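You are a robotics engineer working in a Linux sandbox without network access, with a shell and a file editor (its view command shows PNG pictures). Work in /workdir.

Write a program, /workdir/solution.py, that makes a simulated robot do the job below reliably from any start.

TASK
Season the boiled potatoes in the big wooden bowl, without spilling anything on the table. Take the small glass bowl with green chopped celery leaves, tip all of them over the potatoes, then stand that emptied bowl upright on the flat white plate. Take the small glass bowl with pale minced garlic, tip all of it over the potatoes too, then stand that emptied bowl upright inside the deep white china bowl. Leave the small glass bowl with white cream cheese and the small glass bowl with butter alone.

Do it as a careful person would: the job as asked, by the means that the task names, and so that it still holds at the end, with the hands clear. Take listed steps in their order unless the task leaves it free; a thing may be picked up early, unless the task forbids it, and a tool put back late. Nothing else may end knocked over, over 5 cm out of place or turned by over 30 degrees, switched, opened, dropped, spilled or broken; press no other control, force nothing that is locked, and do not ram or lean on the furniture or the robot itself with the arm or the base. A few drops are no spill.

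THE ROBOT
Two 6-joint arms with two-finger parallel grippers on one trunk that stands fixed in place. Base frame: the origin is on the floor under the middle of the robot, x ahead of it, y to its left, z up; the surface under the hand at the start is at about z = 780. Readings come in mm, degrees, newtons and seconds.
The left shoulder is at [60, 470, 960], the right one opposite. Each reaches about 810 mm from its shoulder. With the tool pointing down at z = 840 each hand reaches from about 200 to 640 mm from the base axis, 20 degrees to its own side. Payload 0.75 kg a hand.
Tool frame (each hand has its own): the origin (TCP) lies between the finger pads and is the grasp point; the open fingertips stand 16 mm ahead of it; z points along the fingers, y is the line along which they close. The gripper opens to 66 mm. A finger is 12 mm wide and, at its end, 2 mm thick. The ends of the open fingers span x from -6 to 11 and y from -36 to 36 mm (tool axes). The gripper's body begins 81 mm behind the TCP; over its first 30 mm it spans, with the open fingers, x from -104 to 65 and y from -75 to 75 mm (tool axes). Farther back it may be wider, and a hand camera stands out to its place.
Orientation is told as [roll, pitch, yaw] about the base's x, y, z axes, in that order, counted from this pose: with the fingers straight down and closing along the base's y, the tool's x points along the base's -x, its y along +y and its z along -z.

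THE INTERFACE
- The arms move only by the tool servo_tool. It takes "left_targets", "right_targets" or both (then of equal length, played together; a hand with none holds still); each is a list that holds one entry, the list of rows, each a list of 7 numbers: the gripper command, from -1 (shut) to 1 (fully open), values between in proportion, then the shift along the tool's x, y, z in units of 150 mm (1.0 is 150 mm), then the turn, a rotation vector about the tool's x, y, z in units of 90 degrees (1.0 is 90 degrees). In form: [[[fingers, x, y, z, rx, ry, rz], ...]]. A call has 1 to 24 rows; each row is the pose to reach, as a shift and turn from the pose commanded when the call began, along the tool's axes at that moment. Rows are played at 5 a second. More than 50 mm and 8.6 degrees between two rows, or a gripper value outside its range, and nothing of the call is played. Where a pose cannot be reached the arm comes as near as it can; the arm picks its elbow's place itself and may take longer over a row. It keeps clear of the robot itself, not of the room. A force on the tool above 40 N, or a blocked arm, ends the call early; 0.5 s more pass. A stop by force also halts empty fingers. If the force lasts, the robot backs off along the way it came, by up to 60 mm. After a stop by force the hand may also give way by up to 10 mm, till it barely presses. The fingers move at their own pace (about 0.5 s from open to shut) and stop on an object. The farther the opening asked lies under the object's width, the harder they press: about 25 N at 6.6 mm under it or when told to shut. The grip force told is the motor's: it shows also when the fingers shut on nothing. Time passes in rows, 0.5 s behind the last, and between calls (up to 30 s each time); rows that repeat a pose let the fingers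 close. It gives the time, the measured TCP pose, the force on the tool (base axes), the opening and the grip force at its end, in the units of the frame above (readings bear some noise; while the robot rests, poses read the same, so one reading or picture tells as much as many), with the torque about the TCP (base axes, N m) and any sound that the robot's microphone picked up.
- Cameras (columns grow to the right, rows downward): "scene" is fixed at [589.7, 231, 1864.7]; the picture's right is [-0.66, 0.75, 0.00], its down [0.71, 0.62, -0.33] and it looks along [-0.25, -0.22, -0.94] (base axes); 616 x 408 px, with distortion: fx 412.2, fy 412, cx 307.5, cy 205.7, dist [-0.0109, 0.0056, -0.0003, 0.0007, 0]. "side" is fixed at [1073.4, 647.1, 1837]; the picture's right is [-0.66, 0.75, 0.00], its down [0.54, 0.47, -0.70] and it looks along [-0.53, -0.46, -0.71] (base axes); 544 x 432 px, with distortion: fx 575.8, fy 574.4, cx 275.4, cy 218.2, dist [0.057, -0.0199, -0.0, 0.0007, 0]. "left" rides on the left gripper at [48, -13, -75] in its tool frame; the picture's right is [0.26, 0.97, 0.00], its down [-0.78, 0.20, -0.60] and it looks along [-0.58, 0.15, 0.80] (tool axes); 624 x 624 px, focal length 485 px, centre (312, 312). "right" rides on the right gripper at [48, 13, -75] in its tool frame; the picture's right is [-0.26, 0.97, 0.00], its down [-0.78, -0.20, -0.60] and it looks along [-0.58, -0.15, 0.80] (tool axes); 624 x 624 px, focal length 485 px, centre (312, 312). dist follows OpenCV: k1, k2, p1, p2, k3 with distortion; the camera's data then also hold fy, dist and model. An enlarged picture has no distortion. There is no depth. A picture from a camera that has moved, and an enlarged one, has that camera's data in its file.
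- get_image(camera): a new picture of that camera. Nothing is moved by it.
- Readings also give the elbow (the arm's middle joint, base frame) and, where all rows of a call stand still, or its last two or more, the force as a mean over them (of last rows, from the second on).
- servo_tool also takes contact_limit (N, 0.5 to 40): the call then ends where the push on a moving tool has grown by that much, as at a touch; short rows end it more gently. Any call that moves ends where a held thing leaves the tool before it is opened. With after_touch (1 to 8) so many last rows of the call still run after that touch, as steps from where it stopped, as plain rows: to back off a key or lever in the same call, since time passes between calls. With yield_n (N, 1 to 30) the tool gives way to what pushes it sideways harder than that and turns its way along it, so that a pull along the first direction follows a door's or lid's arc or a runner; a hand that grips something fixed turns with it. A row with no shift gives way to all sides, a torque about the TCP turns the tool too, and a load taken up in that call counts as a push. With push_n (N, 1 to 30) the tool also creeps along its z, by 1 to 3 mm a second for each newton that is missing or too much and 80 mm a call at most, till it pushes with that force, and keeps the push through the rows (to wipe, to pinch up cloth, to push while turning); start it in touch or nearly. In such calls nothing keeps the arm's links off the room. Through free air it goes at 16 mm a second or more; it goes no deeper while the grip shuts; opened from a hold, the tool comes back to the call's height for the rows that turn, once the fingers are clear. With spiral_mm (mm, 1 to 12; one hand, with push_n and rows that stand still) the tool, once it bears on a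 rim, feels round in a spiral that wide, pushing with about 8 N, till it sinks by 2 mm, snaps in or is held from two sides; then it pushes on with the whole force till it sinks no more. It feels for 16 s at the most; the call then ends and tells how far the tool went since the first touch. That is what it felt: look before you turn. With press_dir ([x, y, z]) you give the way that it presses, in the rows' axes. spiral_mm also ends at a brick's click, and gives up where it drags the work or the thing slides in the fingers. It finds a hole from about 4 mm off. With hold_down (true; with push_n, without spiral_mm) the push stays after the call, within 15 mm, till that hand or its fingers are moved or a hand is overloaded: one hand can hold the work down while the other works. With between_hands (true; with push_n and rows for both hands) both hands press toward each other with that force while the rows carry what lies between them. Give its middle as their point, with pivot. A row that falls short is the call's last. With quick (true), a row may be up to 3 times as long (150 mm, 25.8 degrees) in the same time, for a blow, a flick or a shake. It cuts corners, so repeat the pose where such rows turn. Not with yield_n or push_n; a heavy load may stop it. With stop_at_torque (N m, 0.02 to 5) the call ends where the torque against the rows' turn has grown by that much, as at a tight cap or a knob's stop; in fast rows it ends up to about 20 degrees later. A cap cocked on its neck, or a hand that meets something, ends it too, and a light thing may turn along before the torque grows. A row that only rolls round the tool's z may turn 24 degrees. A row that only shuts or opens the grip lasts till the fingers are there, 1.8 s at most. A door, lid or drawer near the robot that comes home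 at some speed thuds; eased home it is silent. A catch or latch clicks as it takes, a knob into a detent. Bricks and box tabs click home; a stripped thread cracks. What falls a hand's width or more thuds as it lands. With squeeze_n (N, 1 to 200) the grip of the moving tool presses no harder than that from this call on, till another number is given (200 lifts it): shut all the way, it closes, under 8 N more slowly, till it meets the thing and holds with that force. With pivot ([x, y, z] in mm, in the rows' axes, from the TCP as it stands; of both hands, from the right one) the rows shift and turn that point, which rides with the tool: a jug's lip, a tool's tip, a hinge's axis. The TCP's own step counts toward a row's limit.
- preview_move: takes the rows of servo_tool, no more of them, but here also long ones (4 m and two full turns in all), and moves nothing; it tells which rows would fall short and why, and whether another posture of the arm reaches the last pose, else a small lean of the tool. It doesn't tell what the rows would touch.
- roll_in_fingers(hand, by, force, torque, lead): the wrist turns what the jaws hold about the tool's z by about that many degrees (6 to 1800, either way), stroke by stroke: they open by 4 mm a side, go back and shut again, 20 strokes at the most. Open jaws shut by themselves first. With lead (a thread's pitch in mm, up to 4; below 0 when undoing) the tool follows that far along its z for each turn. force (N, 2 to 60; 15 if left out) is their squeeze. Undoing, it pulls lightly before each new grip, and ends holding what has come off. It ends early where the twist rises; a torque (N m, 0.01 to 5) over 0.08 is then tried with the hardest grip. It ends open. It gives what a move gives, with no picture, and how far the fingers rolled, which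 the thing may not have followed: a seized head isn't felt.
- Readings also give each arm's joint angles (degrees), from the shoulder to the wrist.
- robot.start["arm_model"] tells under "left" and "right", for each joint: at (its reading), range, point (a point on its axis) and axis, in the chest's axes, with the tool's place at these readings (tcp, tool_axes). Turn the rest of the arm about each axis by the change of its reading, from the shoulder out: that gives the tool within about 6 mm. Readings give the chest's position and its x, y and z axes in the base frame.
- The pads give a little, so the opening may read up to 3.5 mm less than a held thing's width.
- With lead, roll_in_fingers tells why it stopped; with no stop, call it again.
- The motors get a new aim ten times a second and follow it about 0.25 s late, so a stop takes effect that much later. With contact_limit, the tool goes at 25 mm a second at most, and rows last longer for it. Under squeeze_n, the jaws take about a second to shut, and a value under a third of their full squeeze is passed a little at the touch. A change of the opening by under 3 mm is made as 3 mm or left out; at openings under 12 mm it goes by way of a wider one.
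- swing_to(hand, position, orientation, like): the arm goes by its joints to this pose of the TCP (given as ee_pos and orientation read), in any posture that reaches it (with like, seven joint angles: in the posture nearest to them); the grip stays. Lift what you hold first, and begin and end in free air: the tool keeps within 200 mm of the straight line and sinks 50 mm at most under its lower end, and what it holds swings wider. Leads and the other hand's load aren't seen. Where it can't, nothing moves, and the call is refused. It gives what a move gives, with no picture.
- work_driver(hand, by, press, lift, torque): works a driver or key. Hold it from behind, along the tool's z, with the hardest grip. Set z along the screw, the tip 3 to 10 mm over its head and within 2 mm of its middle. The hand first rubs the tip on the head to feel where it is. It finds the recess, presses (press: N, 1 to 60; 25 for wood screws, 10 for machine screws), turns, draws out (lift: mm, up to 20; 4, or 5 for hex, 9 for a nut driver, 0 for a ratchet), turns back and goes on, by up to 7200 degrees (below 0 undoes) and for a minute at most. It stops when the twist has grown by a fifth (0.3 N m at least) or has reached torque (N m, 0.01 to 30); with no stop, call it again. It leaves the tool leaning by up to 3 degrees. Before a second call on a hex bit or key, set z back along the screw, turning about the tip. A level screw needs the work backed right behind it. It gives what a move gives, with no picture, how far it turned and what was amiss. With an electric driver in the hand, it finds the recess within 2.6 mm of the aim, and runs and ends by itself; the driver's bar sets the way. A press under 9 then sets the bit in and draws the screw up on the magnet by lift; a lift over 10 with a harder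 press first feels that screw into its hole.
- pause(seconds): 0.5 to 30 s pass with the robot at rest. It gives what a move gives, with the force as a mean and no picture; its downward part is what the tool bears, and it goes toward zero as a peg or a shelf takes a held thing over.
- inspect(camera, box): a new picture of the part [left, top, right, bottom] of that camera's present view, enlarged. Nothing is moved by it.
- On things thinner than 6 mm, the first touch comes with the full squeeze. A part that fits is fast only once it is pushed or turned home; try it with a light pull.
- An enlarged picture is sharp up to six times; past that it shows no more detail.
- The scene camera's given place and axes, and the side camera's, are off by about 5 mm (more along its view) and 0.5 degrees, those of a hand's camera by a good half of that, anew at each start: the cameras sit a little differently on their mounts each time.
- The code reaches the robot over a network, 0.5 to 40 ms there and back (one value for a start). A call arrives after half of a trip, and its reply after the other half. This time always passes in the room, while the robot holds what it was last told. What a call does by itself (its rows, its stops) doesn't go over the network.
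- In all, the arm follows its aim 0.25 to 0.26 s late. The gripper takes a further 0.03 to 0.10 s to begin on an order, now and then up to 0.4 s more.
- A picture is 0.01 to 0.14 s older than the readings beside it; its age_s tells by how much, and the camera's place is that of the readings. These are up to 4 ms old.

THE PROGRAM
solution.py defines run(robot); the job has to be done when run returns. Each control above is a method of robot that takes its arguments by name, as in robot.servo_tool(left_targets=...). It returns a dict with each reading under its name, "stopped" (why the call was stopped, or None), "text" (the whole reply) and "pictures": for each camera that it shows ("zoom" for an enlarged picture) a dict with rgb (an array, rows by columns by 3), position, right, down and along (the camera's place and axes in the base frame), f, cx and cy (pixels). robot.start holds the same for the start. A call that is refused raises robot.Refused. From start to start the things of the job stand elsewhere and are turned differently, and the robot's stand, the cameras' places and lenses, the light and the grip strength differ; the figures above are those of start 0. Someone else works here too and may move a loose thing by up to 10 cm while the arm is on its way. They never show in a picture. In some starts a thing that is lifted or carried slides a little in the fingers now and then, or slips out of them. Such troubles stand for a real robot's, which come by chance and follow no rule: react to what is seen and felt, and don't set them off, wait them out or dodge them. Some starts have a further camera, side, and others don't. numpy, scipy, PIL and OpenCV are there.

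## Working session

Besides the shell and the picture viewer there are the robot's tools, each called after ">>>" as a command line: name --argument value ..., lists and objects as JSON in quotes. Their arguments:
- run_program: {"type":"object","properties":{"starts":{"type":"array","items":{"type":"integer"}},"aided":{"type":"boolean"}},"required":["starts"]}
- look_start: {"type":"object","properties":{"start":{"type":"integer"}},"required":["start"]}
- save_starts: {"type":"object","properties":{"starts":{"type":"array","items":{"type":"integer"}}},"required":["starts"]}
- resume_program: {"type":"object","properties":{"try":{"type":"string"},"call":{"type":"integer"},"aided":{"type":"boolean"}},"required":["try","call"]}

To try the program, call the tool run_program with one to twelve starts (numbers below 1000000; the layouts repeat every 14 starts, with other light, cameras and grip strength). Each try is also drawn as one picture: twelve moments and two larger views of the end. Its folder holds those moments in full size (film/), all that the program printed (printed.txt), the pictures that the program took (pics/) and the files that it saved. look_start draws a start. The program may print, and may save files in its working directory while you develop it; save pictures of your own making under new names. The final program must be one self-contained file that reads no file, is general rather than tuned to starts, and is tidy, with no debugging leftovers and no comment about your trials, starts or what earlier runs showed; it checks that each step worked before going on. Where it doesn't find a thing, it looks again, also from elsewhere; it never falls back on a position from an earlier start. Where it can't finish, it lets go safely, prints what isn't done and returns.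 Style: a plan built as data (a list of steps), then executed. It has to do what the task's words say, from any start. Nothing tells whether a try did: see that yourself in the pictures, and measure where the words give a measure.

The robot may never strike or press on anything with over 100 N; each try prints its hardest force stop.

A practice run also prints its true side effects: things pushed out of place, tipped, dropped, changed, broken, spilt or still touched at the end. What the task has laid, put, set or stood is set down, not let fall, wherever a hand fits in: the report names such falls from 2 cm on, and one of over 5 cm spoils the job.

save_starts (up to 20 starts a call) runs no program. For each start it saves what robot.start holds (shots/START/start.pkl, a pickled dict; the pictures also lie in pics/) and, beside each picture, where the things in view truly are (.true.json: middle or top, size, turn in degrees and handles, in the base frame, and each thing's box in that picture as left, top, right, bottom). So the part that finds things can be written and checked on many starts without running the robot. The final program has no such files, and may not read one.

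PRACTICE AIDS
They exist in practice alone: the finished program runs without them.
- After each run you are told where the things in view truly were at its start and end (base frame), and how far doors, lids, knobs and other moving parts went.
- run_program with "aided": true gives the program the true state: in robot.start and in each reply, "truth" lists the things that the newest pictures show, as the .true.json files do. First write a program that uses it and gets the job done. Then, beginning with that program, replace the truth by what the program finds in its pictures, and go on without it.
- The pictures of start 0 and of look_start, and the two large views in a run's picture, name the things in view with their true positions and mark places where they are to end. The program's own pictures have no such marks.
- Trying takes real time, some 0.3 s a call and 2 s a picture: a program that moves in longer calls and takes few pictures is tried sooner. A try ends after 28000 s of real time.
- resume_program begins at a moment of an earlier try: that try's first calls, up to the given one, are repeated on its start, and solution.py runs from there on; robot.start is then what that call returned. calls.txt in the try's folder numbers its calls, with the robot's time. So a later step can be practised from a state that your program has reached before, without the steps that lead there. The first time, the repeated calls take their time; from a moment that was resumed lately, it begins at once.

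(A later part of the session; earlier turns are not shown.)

```bash
cd /workdir && ls dev && cat dev/build.sh && wc -l dev/p1.py dev/p2.py dev/p3.py && cat dev/p1.py
```

```text
after.py
ba.py
base.py
build.sh
cmp.py
collect.py
dep.py
e1.py
e2.py
e3.py
e4.py
e5.py
e6.py
e7.py
e7v.py
e8.py
e9.py
empty.py
ends.py
fault.py
final_043.py
g1.py
g2.py
g3.py
g4.py
g5.py
hook.py
k1.py
k2.py
k3.py
l1.py
lg.sh
lib.py
marg.py
old
old2
old3
p1.py
p1_prev.py
p2.py
p3.py
pairs.py
probe.py
probev.py
rs.py
show.py
shut.py
shut2.py
shutv.py
slide.py
specks.py
stray.py
t1.py
t2.py
t3.py
t4.py
t5.py
t6.py
t7.py
v.py
v1.py
v2.py
v3.py
v4.py
v5.py
v6.py
v7.py
vis.py
when.py
when2.py
when3.py
cd /workdir
cat dev/p1.py dev/p2.py dev/p3.py > solution.py
[ "$1" = dev ] && cat dev/hook.py >> solution.py
python3 -c "import solution" && wc -l solution.py
  387 dev/p1.py
  304 dev/p2.py
  418 dev/p3.py
 1109 total
"""Season the potatoes from two small glass bowls, and stand each emptied bowl where it belongs.

A glass bowl is wider than the jaws, so it is pinched by its wall and emptied by rolling the wrist.
The fixed cameras tell roughly where things are; the hand's camera guides the last centimetres.
Lengths are in mm, angles in degrees, places in the base frame.
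"""
from dataclasses import dataclass

import cv2
import numpy as np
from scipy.optimize import least_squares
from scipy.signal import fftconvolve
from scipy.spatial import Delaunay
from scipy.spatial.transform import Rotation


# ---------------------------------------------------------------- the things and the plan

TABLE = 780.0


@dataclass(frozen=True)
class Vessel:
    """A round vessel, known by the size of its rim and by what shows inside it.
    Its flat floor lies that high over the table, and leaves that much room round a glass bowl's foot."""
    name: str
    radius: float
    height: float
    inside: str
    floor: float = 0.0
    room: float = 0.0

    @property
    def rim_z(self):
        return TABLE + self.height

    @property
    def tight(self):
        """Whether a hand that holds a glass bowl barely fits in."""
        return self.room < 15


CELERY = Vessel("celery bowl", 43.5, 41.0, "green")
GARLIC = Vessel("garlic bowl", 43.5, 41.0, "pale grains")
WOOD = Vessel("wooden bowl", 147.0, 84.0, "brown")
PLATE = Vessel("white plate", 99.0, 19.0, "white", floor=6.0, room=35.0)
CHINA = Vessel("china bowl", 74.0, 67.0, "white", floor=8.0, room=7.0)
JUG = Vessel("milk jug", 42.0, 41.0, "milk")
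GLASS_RADIUS, GLASS_HEIGHT = CELERY.radius, CELERY.height
GLASS_FOOT = 25.0       # radius of a glass bowl's foot
GLASS_FLARE = 17.0      # lean of its wall
FILL_Z = TABLE + 20.0   # level of what it holds


@dataclass(frozen=True)
class Step:
    action: str
    glass: Vessel
    target: Vessel
    words: str


PLAN = [
    Step("take", CELERY, PLATE, "take the celery bowl"),
    Step("tip", CELERY, WOOD, "tip the celery over the potatoes"),
    Step("stand", CELERY, PLATE, "stand the celery bowl on the plate"),
    Step("take", GARLIC, CHINA, "take the garlic bowl"),
    Step("tip", GARLIC, WOOD, "tip the garlic over the potatoes"),
    Step("stand", GARLIC, CHINA, "stand the garlic bowl in the china bowl"),
    Step("check", CELERY, PLATE, "see that the celery bowl is still on the plate"),
    Step("check", GARLIC, CHINA, "see that the garlic bowl is still in the china bowl"),
]


class Setback(Exception):
    """A step did not work out, and may be tried again."""


# ---------------------------------------------------------------- geometry

UP = np.array([0.0, 0.0, 1.0])
FLAT = np.array([1.0, 1.0, 0.0])
TOOL_DOWN = np.diag([-1.0, 1.0, -1.0])


def unit(v):
    return np.asarray(v, float) / np.linalg.norm(v)


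def turn(vector):
    return Rotation.from_rotvec(np.asarray(vector, float), degrees=True).as_matrix()


def turn_vector(matrix):
    return Rotation.from_matrix(matrix).as_rotvec(degrees=True)


def heading(angle):
    return np.array([np.cos(np.radians(angle)), np.sin(np.radians(angle)), 0.0])


def bearing(v):
    return np.degrees(np.arctan2(v[1], v[0]))


def angle_between(a, b):
    return np.degrees(np.arccos(np.clip(unit(a) @ unit(b), -1, 1)))


def apart(a, b):
    """Distance of two places as seen from above."""
    return np.linalg.norm((np.asarray(a) - b)[..., :2], axis=-1)


def at_height(place, z):
    return np.array([place[0], place[1], z])


def spokes(normal, count):
    first = unit(np.cross([0.0, 1.0, 0.0] if abs(normal[1]) < 0.9 else [1.0, 0.0, 0.0], normal))
    angles = np.linspace(0, 2 * np.pi, count, endpoint=False)
    return np.outer(np.cos(angles), first) + np.outer(np.sin(angles), np.cross(normal, first))


def subdivide(start, poses, stride, twist):
    """Poses (place, axes) that lead from start through the given ones in small steps."""
    steps = []
    for (p0, r0), (p1, r1) in zip([start] + poses, poses):
        w = turn_vector(r0.T @ r1)
        n = max(1, int(np.ceil(max(np.linalg.norm(p1 - p0) / stride, np.linalg.norm(w) / twist))))
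        steps += [(p0 + (p1 - p0) * k / n, r0 @ turn(w * k / n)) for k in range(1, n + 1)]
    return steps


# ---------------------------------------------------------------- reading pictures

# Corners of a finger, in tool axes from the middle of its pad.
FINGER = np.array([[x, y, z] for xs, back, z in (((-4.0, 7.0), 2.5, 18.0), ((-17.0, 15.0), 26.0, -30.0), ((-24.0, 24.0), 36.0, -60.0))
                   for x in xs for y in (-2.0, back)])


class View:
    """A picture and the camera that took it; shift corrects the camera's place, in its own axes."""

    def __init__(self, picture, shift=(0.0, 0.0, 0.0), white=None):
        self.rgb = np.asarray(picture["rgb"], np.float32)
        self.axes = np.array([picture["right"], picture["down"], picture["along"]], float)
        self.place = np.asarray(picture["position"], float) + np.asarray(shift) @ self.axes
        self.focal = np.array([picture["f"], picture.get("fy", picture["f"])], float)
        self.centre = np.array([picture["cx"], picture["cy"]], float)
        self.dist = np.asarray(picture.get("dist", np.zeros(5)), float)
        self.size = np.array(self.rgb.shape[1::-1])
        self.white = self.colour_cast() if white is None else white
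        self.masked = np.zeros(self.rgb.shape[:2], np.uint8)

    def colour_cast(self):
        pixels = self.rgb.reshape(-1, 3)[::3] + 1
        top = pixels.max(1)
        greys = pixels[(pixels.min(1) > 0.72 * top) & (top > 50) & (top < 250)]
        if len(greys) < 100:
            return np.ones(3, np.float32)
        greys = greys[greys.mean(1) >= np.median(greys.mean(1))]
        return np.median(greys / greys.mean(1, keepdims=True), 0)

    def project(self, points):
        seen = (np.asarray(points, float) - self.place) @ self.axes.T
        depth = np.maximum(seen[..., 2], 1e-3)
        x, y = np.clip(seen[..., 0] / depth, -3, 3), np.clip(seen[..., 1] / depth, -3, 3)
        k1, k2, p1, p2, k3 = self.dist
        r2 = np.minimum(x * x + y * y, 1.5)
        gain = 1 + r2 * (k1 + r2 * (k2 + r2 * k3))
        u = x * gain + 2 * p1 * x * y + p2 * (r2 + 2 * x * x)
        v = y * gain + 2 * p2 * x * y + p1 * (r2 + 2 * y * y)
        return np.stack([u, v], -1) * self.focal + self.centre - 0.5

    def pixel_size(self, place):
        return np.linalg.norm(place - self.place) / self.focal[0]

    def mask(self, outline):
        cv2.fillPoly(self.masked, [np.rint(outline).astype(np.int32)], 1)

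    def mask_fingers(self, place, axes, gap):
        """Hide the part of a hand's picture that the fingers take up."""
        for side in (1, -1):
            corners = place + ((FINGER + [0.0, gap / 2, 0.0]) * [1, side, 1]) @ axes.T
            self.mask(cv2.convexHull(self.project(corners).astype(np.float32))[:, 0])

    def sample(self, points, blur=0.0):
        """The colours at a grid of places, and which of these places are in view."""
        uv = self.project(points).astype(np.float32)
        image = cv2.GaussianBlur(self.rgb, (0, 0), blur) if blur > 0.3 else self.rgb
        colours = cv2.remap(image, uv[..., 0], uv[..., 1], cv2.INTER_LINEAR, borderMode=cv2.BORDER_REPLICATE)
        free = cv2.remap(self.masked, uv[..., 0], uv[..., 1], cv2.INTER_NEAREST) == 0
        return colours, free & ((uv >= 1) & (uv <= self.size - 2)).all(-1)

    def plan(self, centre, half, step):
        """A level square about centre, as seen from straight above: places, colours, in view."""
        ticks = np.arange(-half, half + step / 2, step)
        grid = centre + np.stack(np.meshgrid(ticks, ticks, 0.0), -1)[:, :, 0]
        return (grid, *self.sample(grid, 0.4 * step / self.pixel_size(centre)))


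def colour_mask(kind, image, white):
    """Where a plan shows that kind of stuff; pale grains show at a step of 1 mm."""
    image = (image + 4) / white
    level = np.log(image.mean(-1))
    tint = np.log(cv2.GaussianBlur(image, (0, 0), 1.5))
    yellow, red = (tint[..., 0] + tint[..., 1]) / 2 - tint[..., 2], tint[..., 0] - tint[..., 1]
    grain = cv2.GaussianBlur(np.abs(level - cv2.GaussianBlur(level, (0, 0), 1.6)), (0, 0), 1.5)
    return {
        "green": (yellow > 0.35) & (red < 0.03),
        "pale grains": (yellow > 0.06) & (yellow < 0.28) & (np.abs(red) < 0.08) & (grain > 0.03) & (level > np.log(70)),
        "brown": (yellow > 0.35) & (red > 0.25),
        "white": (np.abs(yellow) < 0.2) & (np.abs(red) < 0.12) & (level > np.log(55)),
        "milk": (np.abs(yellow) < 0.12) & (grain < 0.015) & (level > np.log(130)),
        "purple": (yellow < -0.12) & (red > 0.06) & (level > np.log(45)),
    }[kind]


def share_within(mask, outer, inner=0.0):
    """For each pixel, the share of the mask in a ring about it."""
    ticks = np.arange(-int(outer), int(outer) + 1)
    distance = np.hypot(*np.meshgrid(ticks, ticks))
    kernel = ((distance <= outer) & (distance >= inner)).astype(float)
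    return fftconvolve(mask.astype(float), kernel / kernel.sum(), mode="same")


def edge_field(image, valid, floor=0.08):
    """Edges as complex numbers: twice their direction, and a strength that levels off at 1."""
    level = np.sqrt(cv2.GaussianBlur(image, (0, 0), 0.8) + 10)
    slope = (cv2.Sobel(level, cv2.CV_32F, 1, 0) + 1j * cv2.Sobel(level, cv2.CV_32F, 0, 1)) / 8
    field = (slope ** 2).mean(-1) / ((np.abs(slope) ** 2).mean(-1) + floor ** 2)
    return field * cv2.erode(valid.astype(np.uint8), np.ones((5, 5), np.uint8))


def ring_scores(field, radius, width):
    """For each pixel, the share of a circle about it along which edges run."""
    reach = int(radius + 3 * width + 1)
    ticks = np.arange(-reach, reach + 1)
    offset = ticks[None, :] + 1j * ticks[:, None]
    weight = np.exp(-0.5 * ((np.abs(offset) - radius) / width) ** 2)
    kernel = weight * np.exp(-2j * np.angle(offset)) / weight.sum()
    return fftconvolve(field, kernel.astype(np.complex64), mode="same").real


def peak(scores, grid):
    at = np.unravel_index(scores.argmax(), scores.shape)
    return float(scores[at]), grid[at]


def match_vessel(view, vessel, guess, reach, step=2.0, least=1.0):
    """Score and middle of the best rim of a large vessel within reach of guess.
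    A rim is judged by the part that is in view, as long as that is the least share of it."""
    grid, image, valid = view.plan(guess, reach + vessel.radius + 10, step)
    radius = vessel.radius / step
    scores = ring_scores(edge_field(image, valid), radius, 0.9)
    scores /= np.maximum(share_within(valid, radius + 1, radius - 1), least)
    band = (0.95 * radius, 0.7 * radius)
    inside = share_within(colour_mask(vessel.inside, image, view.white) & valid, *band)
    inside /= np.maximum(share_within(valid, *band), least / 2)
    return peak(scores * np.clip(inside / 0.4, 0, 1) * (apart(grid, guess) <= reach), grid)


def match_filling(view, glass, guess, reach, wood):
    """Share and middle of the patch outside the wooden bowl that looks most like that bowl's filling."""
    grid, image, valid = view.plan(at_height(guess, FILL_Z), reach + 25, 1.0)
    share = share_within(colour_mask(glass.inside, image, view.white) & valid, 22)
    return peak(share * (apart(grid, guess) <= reach) * (apart(grid, wood) > WOOD.radius), grid)


def match_ring(view, guess, reach):
    """Score and middle of the best ring of a glass bowl's size, in a picture from afar."""
    grid, image, valid = view.plan(guess, reach + GLASS_RADIUS + 8, 1.0)
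    scores = ring_scores(edge_field(image, valid), GLASS_RADIUS - 1, 1.0)
    return peak(scores * (apart(grid, guess) <= reach), grid)


def match_glass(view, guess, reach, spread):
    """Score and middle of a level glass rim in a close picture; its apparent size gives its distance."""
    step = 0.6
    grid, image, valid = view.plan(guess, reach + GLASS_RADIUS * (1 + spread) + 8, step)
    field = edge_field(image, valid)
    near = np.linalg.norm(grid - guess, axis=-1) <= reach
    radii = np.arange(1 - spread, 1 + spread + 0.06, 0.018) * GLASS_RADIUS
    rings = [ring_scores(field, r / step - 1.2, 1.3) for r in radii]
    best = (0.0, guess)
    for radius, ring, beyond in zip(radii, rings, rings[3:]):
        score, centre = peak((ring - 0.6 * np.maximum(beyond, 0)) * near, grid)
        if score > best[0]:
            best = (score, view.place + (centre - view.place) * GLASS_RADIUS / radius)
    return best


def shows_leftovers(view, glass, rim):
    """Whether a glass bowl that stands on something white holds a spot that is yellower or greener than its ground."""
    grid, image, valid = view.plan(rim - GLASS_HEIGHT / 2 * UP, 1.6 * GLASS_RADIUS, 0.5)
    outline = view.project(np.concatenate([rim + (GLASS_RADIUS + 1) * spokes(UP, 40),
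                                           rim - GLASS_HEIGHT * UP + GLASS_FOOT * spokes(UP, 40)]))
    inside = valid & (Delaunay(outline).find_simplex(view.project(grid)) >= 0)
    tint = np.log(cv2.GaussianBlur(image, (0, 0), 1.5) + 4)
    red, green, blue = np.moveaxis(tint - np.median(tint[inside], 0), -1, 0)
    yellow = np.clip(64 + 250 * (green - blue - np.maximum(red - green, 0)), 0, 255).astype(np.uint8)
    spots = cv2.erode((yellow / 250 - cv2.medianBlur(yellow, 41) / 250), cv2.getStructuringElement(cv2.MORPH_ELLIPSE, (7, 7)))
    return spots[inside].max() > (0.2 if glass.inside == "green" else 0.036)


def filling_pattern(view, rim, axes, half):
    """The fine pattern of a held bowl's filling, much the same in any light; axes are those of the bowl."""
    ticks = np.arange(-half, half, 0.3)
    image, valid = view.sample(rim + (np.stack(np.meshgrid(ticks, ticks, 0.0), -1)[:, :, 0] + [2, 0, -25]) @ axes.T)
    level = np.log(cv2.GaussianBlur(image.mean(-1), (0, 0), 1.0) + 10)
    edges = np.log(np.hypot(cv2.Sobel(level, cv2.CV_32F, 1, 0), cv2.Sobel(level, cv2.CV_32F, 0, 1)) + 0.05)
    return (edges - cv2.GaussianBlur(edges, (0, 0), 5)) * cv2.erode(valid.astype(np.uint8), np.ones((9, 9), np.uint8))


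def trace_rim(view, centre, normal, window):
    """Points of the outermost clear edge near a glass rim, on up to 120 spokes."""
    rays = spokes(normal, 600)
    pixel = view.pixel_size(centre)
    radii = GLASS_RADIUS + np.arange(-window - 2 * pixel, window + 2 * pixel, pixel / 2)
    strip, valid = view.sample(centre + radii[:, None, None] * rays)
    level = cv2.GaussianBlur(np.sqrt(strip + 10), (0, 0), sigmaX=2.0, sigmaY=1.4)
    across, along = (np.sqrt((np.gradient(level, axis=axis) ** 2).mean(-1)) for axis in (0, 1))
    along *= (pixel / 2) / (2 * np.pi * GLASS_RADIUS / len(rays))
    points = []
    for k in range(0, len(rays), 5):
        g = across[:, k]
        edges = [i for i in range(3, len(g) - 3)
                 if g[i - 1] <= g[i] > g[i + 1] and g[i] > max(0.03, 0.35 * g.max(), 2 * along[i, k])]
        if edges and valid[:, k].all():
            points.append(centre + radii[edges[-1]] * rays[k])
    return np.array(points).reshape(-1, 3)


def fit_glass(view, centre, slack):
    """Refine the rim of a standing glass bowl: the share of it that was traced, its middle and its axis.
    Its height (mm) and tilt (degrees) stay about within slack."""
    def circle(x):
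        return centre + x[:3], turn([x[3], x[4], 0.0]) @ UP

    def misses(x, rays):
        middle, normal = circle(x)
        hits = view.place + rays * (((middle - view.place) @ normal) / (rays @ normal))[:, None]
        return np.linalg.norm(hits - middle, axis=1) - GLASS_RADIUS

    def residuals(x, rays, scale):
        miss = misses(x, rays) / scale
        return np.concatenate([np.sign(miss) * np.sqrt(np.log1p(miss ** 2)), x / [30.0, 30.0, slack, slack, slack]])

    x = np.zeros(5)
    for window in (3.0, 2.0, 1.2):
        rays = trace_rim(view, *circle(x), window) - view.place
        if len(rays) < 12:
            return (0.0, *circle(x))
        x = least_squares(residuals, x, args=(rays, 0.2 * window)).x
    return (np.sum(np.abs(misses(x, rays)) < 0.42) / 120, *circle(x))


# Outline edges near the tip of one open finger, in tool axes; the other finger mirrors them.
FINGER_EDGES = np.array([[[-2.9, 33.0, 16.0], [6.7, 33.0, 16.0]],
                         [[-2.9, 33.0, 16.0], [-14.4, 33.0, -35.0]],
                         [[6.7, 34.6, 16.0], [12.3, 50.7, -15.0]]])


def match_fingers(picture, place, axes):
    """Score and shift of a hand's camera on its mount, from where it shows the open fingers."""
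    view = View(picture)
    edges = np.concatenate([FINGER_EDGES, FINGER_EDGES * [1, -1, 1]])
    t = np.linspace(0.06, 0.94, 24)[:, None]
    seen = (place + (edges[:, None, 0] * (1 - t) + edges[:, None, 1] * t) @ axes.T - view.place) @ view.axes.T

    def pixels(shifts):
        d = seen - shifts[..., None, None, :]
        return d[..., :2] / d[..., 2:] * view.focal + view.centre - 0.5

    runs = np.diff(pixels(np.zeros(3))[:, [0, -1]], axis=1)[:, 0]
    field = edge_field(view.rgb, view.masked == 0, 0.15)
    aligned = [(-field * np.exp(-2j * np.arctan2(run[1], run[0]))).real for run in runs]
    score, shift = 0.0, np.zeros(3)
    for blur, ticks in ((2.5, np.linspace(-11, 11, 31)), (1.0, np.linspace(-1.2, 1.2, 13))):
        shifts = shift + np.stack(np.meshgrid(ticks, ticks, ticks), -1).reshape(-1, 3)
        uv = np.clip(np.rint(pixels(shifts)).astype(int), 0, view.size - 1)
        scores = [cv2.GaussianBlur(m, (0, 0), blur)[uv[:, k, :, 1], uv[:, k, :, 0]].mean(-1) for k, m in enumerate(aligned)]
        score, shift = peak(np.mean(scores, 0), shifts)
    return score, shift
```

```bash
cd /workdir && cat dev/p2.py
```

```text
# ---------------------------------------------------------------- the arms

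JAW_SPAN = 66.0
PARKED = np.array([-30.0, 5.0, 75.0, 0.0, 100.0, 60.0])
SAG = 20.0        # how far a rising hand stays under its command
STIFFNESS = 1.2   # N for each mm that a hand is kept from its command
SQUEEZE = 16.0    # N; a harder one would jerk a bowl that sags in the fingers, and toss its filling


class Linkage:
    """Kinematics of one arm: turntable, shoulder, elbow and a spherical wrist."""

    def __init__(self, model, chest, sense):
        points = np.array(model["point"]) + chest
        self.sense = sense
        self.shoulder = points[1]
        self.upper = np.linalg.norm(points[3] - points[1])
        self.fore = np.linalg.norm(points[5] - points[3])
        self.hand = np.linalg.norm(np.array(model["tcp"]) + chest - points[5])
        lean = bearing((points[3] - points[1]) @ np.stack([UP, heading(sense * model["at"][0])], 1))
        self.crank = lean - model["at"][1]
        self.limits = np.delete(np.array(model["range"]), 2, 0)

    @staticmethod
    def forearm_axes(azimuth, rise):
        ahead = heading(azimuth) * np.cos(np.radians(rise)) + UP * np.sin(np.radians(rise))
        left = heading(azimuth + 90)
        return np.stack([np.cross(left, ahead), left, ahead], 1)

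    def pose(self, q):
        azimuth, lean = self.sense * q[0], np.radians(q[1] + self.crank)
        elbow = self.shoulder + self.upper * (heading(azimuth) * np.sin(lean) + UP * np.cos(lean))
        forearm = self.forearm_axes(azimuth, 90 - q[1] - q[2])
        wrist = Rotation.from_euler("ZYZ", [self.sense * q[3], q[4], self.sense * q[5]], degrees=True)
        axes = forearm @ wrist.as_matrix()
        return elbow + self.fore * forearm[:, 2] + self.hand * axes[:, 2], axes

    def wrist(self, place, axes):
        """The wrist's place relative to the shoulder."""
        return place - self.hand * axes[:, 2] - self.shoulder

    def joints(self, place, axes):
        """Joint angles with the elbow up and the wrist bent forward; None beyond reach."""
        wrist = self.wrist(place, axes)
        out, span = np.hypot(*wrist[:2]), np.linalg.norm(wrist)
        if not 60 < span < self.upper + self.fore - 2:
            return None
        lean = np.arctan2(out, wrist[2]) - np.arccos((self.upper ** 2 + span ** 2 - self.fore ** 2) / (2 * self.upper * span))
        rise = np.degrees(np.arctan2(wrist[2] - self.upper * np.cos(lean), out - self.upper * np.sin(lean)))
        m = self.forearm_axes(bearing(wrist), rise).T @ axes
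        shoulder = np.degrees(lean) - self.crank
        return np.array([self.sense * bearing(wrist), shoulder, 90 - shoulder - rise, self.sense * bearing(m[:, 2]),
                         angle_between(m[:, 2], UP), self.sense * bearing([-m[2, 0], m[2, 1]])])

    def margin(self, poses):
        """Degrees that a run of close poses keeps from limits and singular postures; below 0 it fails."""
        q = [self.joints(*pose) for pose in poses]
        if any(row is None for row in q):
            return -1.0
        q = np.array(q)
        if np.abs(np.diff(q, axis=0)).max(initial=0) > 45:
            return -1.0
        return min((q - self.limits[:, 0]).min() - 6, (self.limits[:, 1] - q).min() - 6, q[:, 4].min() - 12, q[:, 2].min() - 12)


class Arm:
    """One arm with its hand and camera. It keeps both the pose it read last and the pose it was told."""

    def __init__(self, robot, side):
        self.robot, self.side = robot, side
        self.sense = 1 if side == "right" else -1
        self.linkage = Linkage(robot.start["arm_model"][side], np.array(robot.start["chest position"]), self.sense)
        self.trim = np.eye(3)  # turn from the hand's axes as they are read to its true ones
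        self.read(robot.start)
        self.told = self.pose
        self.gap = JAW_SPAN
        self.mount_score, self.mount_shift = 0.0, np.zeros(3)
        self.rise = 0.0  # how much higher things are for this arm than they truly are

    def read(self, reply):
        self.place = np.array(reply[self.side + "_ee_pos"], float)
        self.axes = Rotation.from_euler("xyz", reply[self.side + "_orientation"], degrees=True).as_matrix() @ TOOL_DOWN @ self.trim
        self.joints = np.delete(np.array(reply[self.side + "_joint angles"], float), 2)
        self.force = np.array(reply[self.side + "_wrist_force"], float)
        self.opening = reply[self.side + "_opening"]

    @property
    def pose(self):
        return self.place, self.axes

    def play(self, poses, **options):
        """Play the poses, one a row."""
        for first in range(0, len(poses), 24):
            part = poses[first:first + 24]
            place, axes = self.told
            rows = [[2 * self.gap / JAW_SPAN - 1, *(self.trim @ axes.T @ (p - place) / 150).tolist(),
                     *(self.trim @ turn_vector(axes.T @ r) / 90).tolist()] for p, r in part]
            reply = self.robot.servo_tool(**{self.side + "_targets": [rows]}, **options)
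            self.read(reply)
            self.told = self.pose if reply["stopped"] else part[-1]
            if reply["stopped"]:
                raise Setback(f"the {self.side} arm was stopped: {reply['stopped']}")

    def follow(self, poses, stride=25.0, twist=7.0):
        self.play(subdivide(self.told, poses, stride, twist))

    def shift(self, offset, stride=25.0):
        self.follow([(self.told[0] + offset, self.told[1])], stride)

    def steer(self, place, axes, stride=12.0):
        """Bring the pose as read to this one, allowing for how far the arm now trails its command."""
        self.follow([(self.told[0] + place - self.place, axes @ self.axes.T @ self.told[1])], stride)

    def swing(self, joints):
        """Go by the joints to a posture, in an arch over the table."""
        shares = np.linspace(0, 1, int(np.abs(joints - self.joints).max() / 2) + 2)[1:]
        arch = np.array([0, -min(10.0, np.abs(joints - self.joints).max() / 6), 0, 0, 0, 0])
        fine = [self.linkage.pose(self.joints + s * (joints - self.joints) + np.sin(np.pi * s) * arch) for s in shares]
        fine = [(place, axes @ self.trim) for place, axes in fine]
        poses = [self.told]
        for pose, following in zip(fine, fine[1:] + [None]):
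            if following is None or len(subdivide(poses[-1], [following], 40.0, 8.0)) > 1:
                poses.append(pose)
        self.follow(poses[1:], 40.0, 8.0)

    def swing_to(self, place, axes):
        joints = self.linkage.joints(place, axes @ self.trim.T)
        if joints is None:
            raise Setback(f"the {self.side} arm can't reach there")
        self.swing(joints)

    def park(self):
        """Swing aside, out of the fixed cameras' view of the table."""
        if np.abs(self.joints - PARKED).max() > 12:
            self.gap = JAW_SPAN
            self.swing(PARKED)

    def resistance(self):
        """Grows, in mm of spring, as something keeps the hand from sinking."""
        return (self.place[2] - self.told[0][2] + self.force[2] / STIFFNESS) / 2

    def set_jaws(self, gap):
        self.gap = gap
        self.play([self.told] * 4, squeeze_n=200.0)

    def shut_jaws(self):
        self.gap = 0.0
        self.play([self.told] * 7, squeeze_n=SQUEEZE)

    def calibrate(self, picture):
        """Learn how the camera sits on its mount, if this picture shows the open fingers better than any before."""
        score, shift = match_fingers(picture, *self.pose)
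        if score > max(self.mount_score, 0.3):
            self.mount_score, self.mount_shift = score, shift

    def level(self, seen_up):
        """Correct the hand's axes by a thing that stands upright but looks tilted; gives the correcting turn."""
        correction = turn(np.degrees(np.cross(seen_up, UP)))
        change = self.axes.T @ correction @ self.axes
        self.trim, self.axes, self.told = self.trim @ change, self.axes @ change, (self.told[0], self.told[1] @ change)
        return correction

    def look(self):
        picture = dict(self.robot.get_image(camera=self.side)["pictures"][self.side])
        correction = self.axes @ self.trim @ self.axes.T
        picture["position"] = self.place + correction @ (picture["position"] - self.place)
        picture.update({axis: correction @ picture[axis] for axis in ("right", "down", "along")})
        if self.mount_score < 0.5 and self.opening > JAW_SPAN - 1:
            self.calibrate(picture)
        return View(picture, self.mount_shift)

    def look_past_fingers(self):
        view = self.look()
        view.mask_fingers(*self.pose, self.opening)
        return view


# ---------------------------------------------------------------- planning the poses

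# Corner points of the hand behind the fingers, in tool axes: finger roots, rail, both camera housings, wrist.
HAND_BODY = np.array([[x, y * sense, z] for sense in (1, -1) for x, y, z in (
    (-20, 40, -65), (35, 40, -65), (-22, 75, -81), (25, 75, -81), (-22, 75, -111), (25, 75, -111), (-22, 38, -81),
    (65, 25, -75), (65, 25, -111), (-63, 22, -105), (-104, 22, -93), (-113, 22, -116), (-85, 22, -135),
    (-35, 35, -150), (35, 35, -150), (-35, 35, -200), (35, 35, -200))], float)
# Points on the backs of the fingers, as they stand when they come and go.
FINGER_BACKS = np.array([[x, y * sense, z] for sense in (1, -1) for x in (-12, 12) for y, z in ((34, -28), (39, -58))], float)
STAND_FRONT, STAND_TOP = 175.0, 840.0  # the shelf that bears the arms
GRIP_DEPTH = 10.0                      # of the grasp point under the rim
HOVER, NEAR = 105.0, 45.0              # heights over the grasp from which the hand looks
LIP = 25.0                             # of a glass bowl's lowest point over the wooden bowl's rim
FULL_TILT = 140.0                      # at which nothing stays in a glass bowl


def clearance(points, obstacles):
    """Least distance of points from the table, the stand and upright cylinders (x, y, radius, top)."""
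    room = min(points[:, 2].min() - TABLE,
               np.hypot(np.maximum(points[:, 0] - STAND_FRONT, 0), np.maximum(points[:, 2] - STAND_TOP, 0)).min())
    for x, y, radius, top in obstacles:
        beside, above = apart(points, np.array([x, y, 0.0])) - radius, points[:, 2] - top
        outside = np.hypot(np.maximum(beside, 0), np.maximum(above, 0))
        room = min(room, np.where(outside > 0, outside, np.maximum(beside, above)).min())
    return room


def hand_clearance(place, axes, obstacles):
    return clearance(place + np.concatenate([HAND_BODY, FINGER_BACKS]) @ axes.T, obstacles)


def carry_height(start, end, obstacles):
    """Height of a glass rim at which the bowl clears what stands along its way."""
    way = np.linspace(start, end, 30)
    tops = [top for x, y, radius, top in obstacles if apart(way, np.array([x, y, 0.0])).min() < radius + GLASS_RADIUS + 25]
    return max(tops + [TABLE + 60]) + GLASS_HEIGHT + 30


class Grip:
    """A pinch of a glass bowl's wall, that deep under the rim. The fingers point straight down the wall,
    so that the pads lie flat on it and the squeeze can't twist the bowl."""

    def __init__(self, sense, depth=GRIP_DEPTH, flare=GLASS_FLARE):
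        self.sense, self.depth = sense, depth
        self.level = turn([sense * flare, 0.0, 0.0]) @ turn(180 * UP) @ TOOL_DOWN  # tool axes for a level bowl at azimuth 0
        pinched = (GLASS_RADIUS - 2.5) * heading(-90 * sense) + depth * self.level[:, 2]
        self.centre, self.axis = -pinched @ self.level, UP @ self.level  # of the rim, in tool axes

    def pattern(self, view, place, axes, half=14.0):
        return filling_pattern(view, self.rim(place, axes), axes @ self.level.T, half)

    def as_slid(self, pattern, view, place, axes):
        """This grip, or a shallower one for which a hand's picture shows that pattern of the filling better."""
        grips = [Grip(self.sense, self.depth - slide) for slide in range(0, 24, 2)]
        scores = [cv2.matchTemplate(grip.pattern(view, place, axes, 21.0), pattern, cv2.TM_CCOEFF_NORMED).max() for grip in grips]
        return grips[int(np.argmax(scores))] if max(scores) > 0.2 else self

    def upright(self, rim, azimuth):
        """The hand's pose for an upright bowl at rim, with the camera's side toward azimuth."""
        return self.holding(rim, turn(UP * azimuth) @ self.level)

    def holding(self, rim, axes):
        return rim - axes @ self.centre, axes

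    def overlooking(self, rim, azimuth):
        """The pose from which the camera sees a standing bowl between the open fingers."""
        axes = turn(UP * azimuth) @ self.level
        return rim - axes @ [-27.0, -6.0 * self.sense, HOVER + 5], axes

    def rim(self, place, axes):
        return place + axes @ self.centre

    def azimuth(self, axes):
        return bearing((axes @ self.level.T)[:, 0])


def choose_azimuth(arm, grip, rim, obstacles, start=None):
    """The best azimuth for an upright bowl at rim, with the fingers about on its near side; None if there is none."""
    toward = bearing(rim - arm.linkage.shoulder)
    best = (-np.inf, None)
    for swerve in range(-160, -15, 5):
        azimuth = toward + arm.sense * swerve
        low, high = grip.upright(rim, azimuth), grip.overlooking(rim, azimuth)
        way = subdivide(start, [high], 30.0, 8.0) if start else [high]
        margin = arm.linkage.margin(way + subdivide(high, [low], 30.0, 8.0))
        room = hand_clearance(*low, obstacles)
        if margin >= 0 and room >= -5:
            best = max(best, (min(room, 22) + min(margin, 15) - 0.1 * abs(swerve + 80), azimuth))
    return best[1]


def pour_poses(arm, grip, aim, azimuth, spin, obstacles):
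    """Poses that turn the bowl over with its lip above aim, and how far the stream falls short of aim.
    The fingers come to point toward azimuth, and the bowl spins under them, so that nothing runs past them."""
    poses, shortfall = [], 0.0
    for tilt in FULL_TILT * np.linspace(0, 1, 25) ** 1.3:
        spun = spin * (1 - np.exp(-tilt / 38))
        axes = turn(heading(azimuth - 90) * tilt) @ turn(UP * (azimuth - arm.sense * (90 + spun))) @ grip.level
        axis = axes @ grip.axis
        slope = np.hypot(*axis[:2])
        hang = max(GLASS_RADIUS * slope, GLASS_HEIGHT * axis[2] + (GLASS_FOOT + 6) * slope)
        rim = aim + UP * (LIP + hang + 1.5 * SAG * max(axis[2], 0)) - FLAT * axis * (10 + GLASS_RADIUS * axis[2])
        place = rim - axes @ grip.centre
        for _ in range(3):
            place = place + UP * max(0.0, 25 - hand_clearance(place, axes, obstacles))
        wrist = arm.linkage.wrist(place, axes)
        reach = np.sqrt(max((arm.linkage.upper + arm.linkage.fore - 45) ** 2 - wrist[2] ** 2, 0))
        short = max(0.0, np.hypot(*wrist[:2]) - reach)
        poses.append((place - short * unit(FLAT * wrist), axes))
        shortfall = max(shortfall, short - 1.5 * max(0.0, 65 - tilt))
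    return poses, shortfall


def choose_pour(arm, grip, aim, obstacles, start):
    """The best run of poses from an upright bowl to one turned over above aim; None if there is none."""
    toward = bearing(aim - arm.linkage.shoulder)
    best = (-np.inf, None)
    for swerve in (20, 28, 36, 44):
        for spin in (175, 150, 125):
            poses, shortfall = pour_poses(arm, grip, aim, toward + arm.sense * swerve, spin, obstacles)
            margin = arm.linkage.margin(subdivide(start, poses[:1], 30.0, 8.0) + poses)
            merit = min(margin, 10) - 0.3 * shortfall - 0.1 * poses[-3][0][2] + 0.1 * spin
            if margin >= 0 and shortfall < 80 and merit > best[0]:
                best = (merit, poses)
    return best[1]
```

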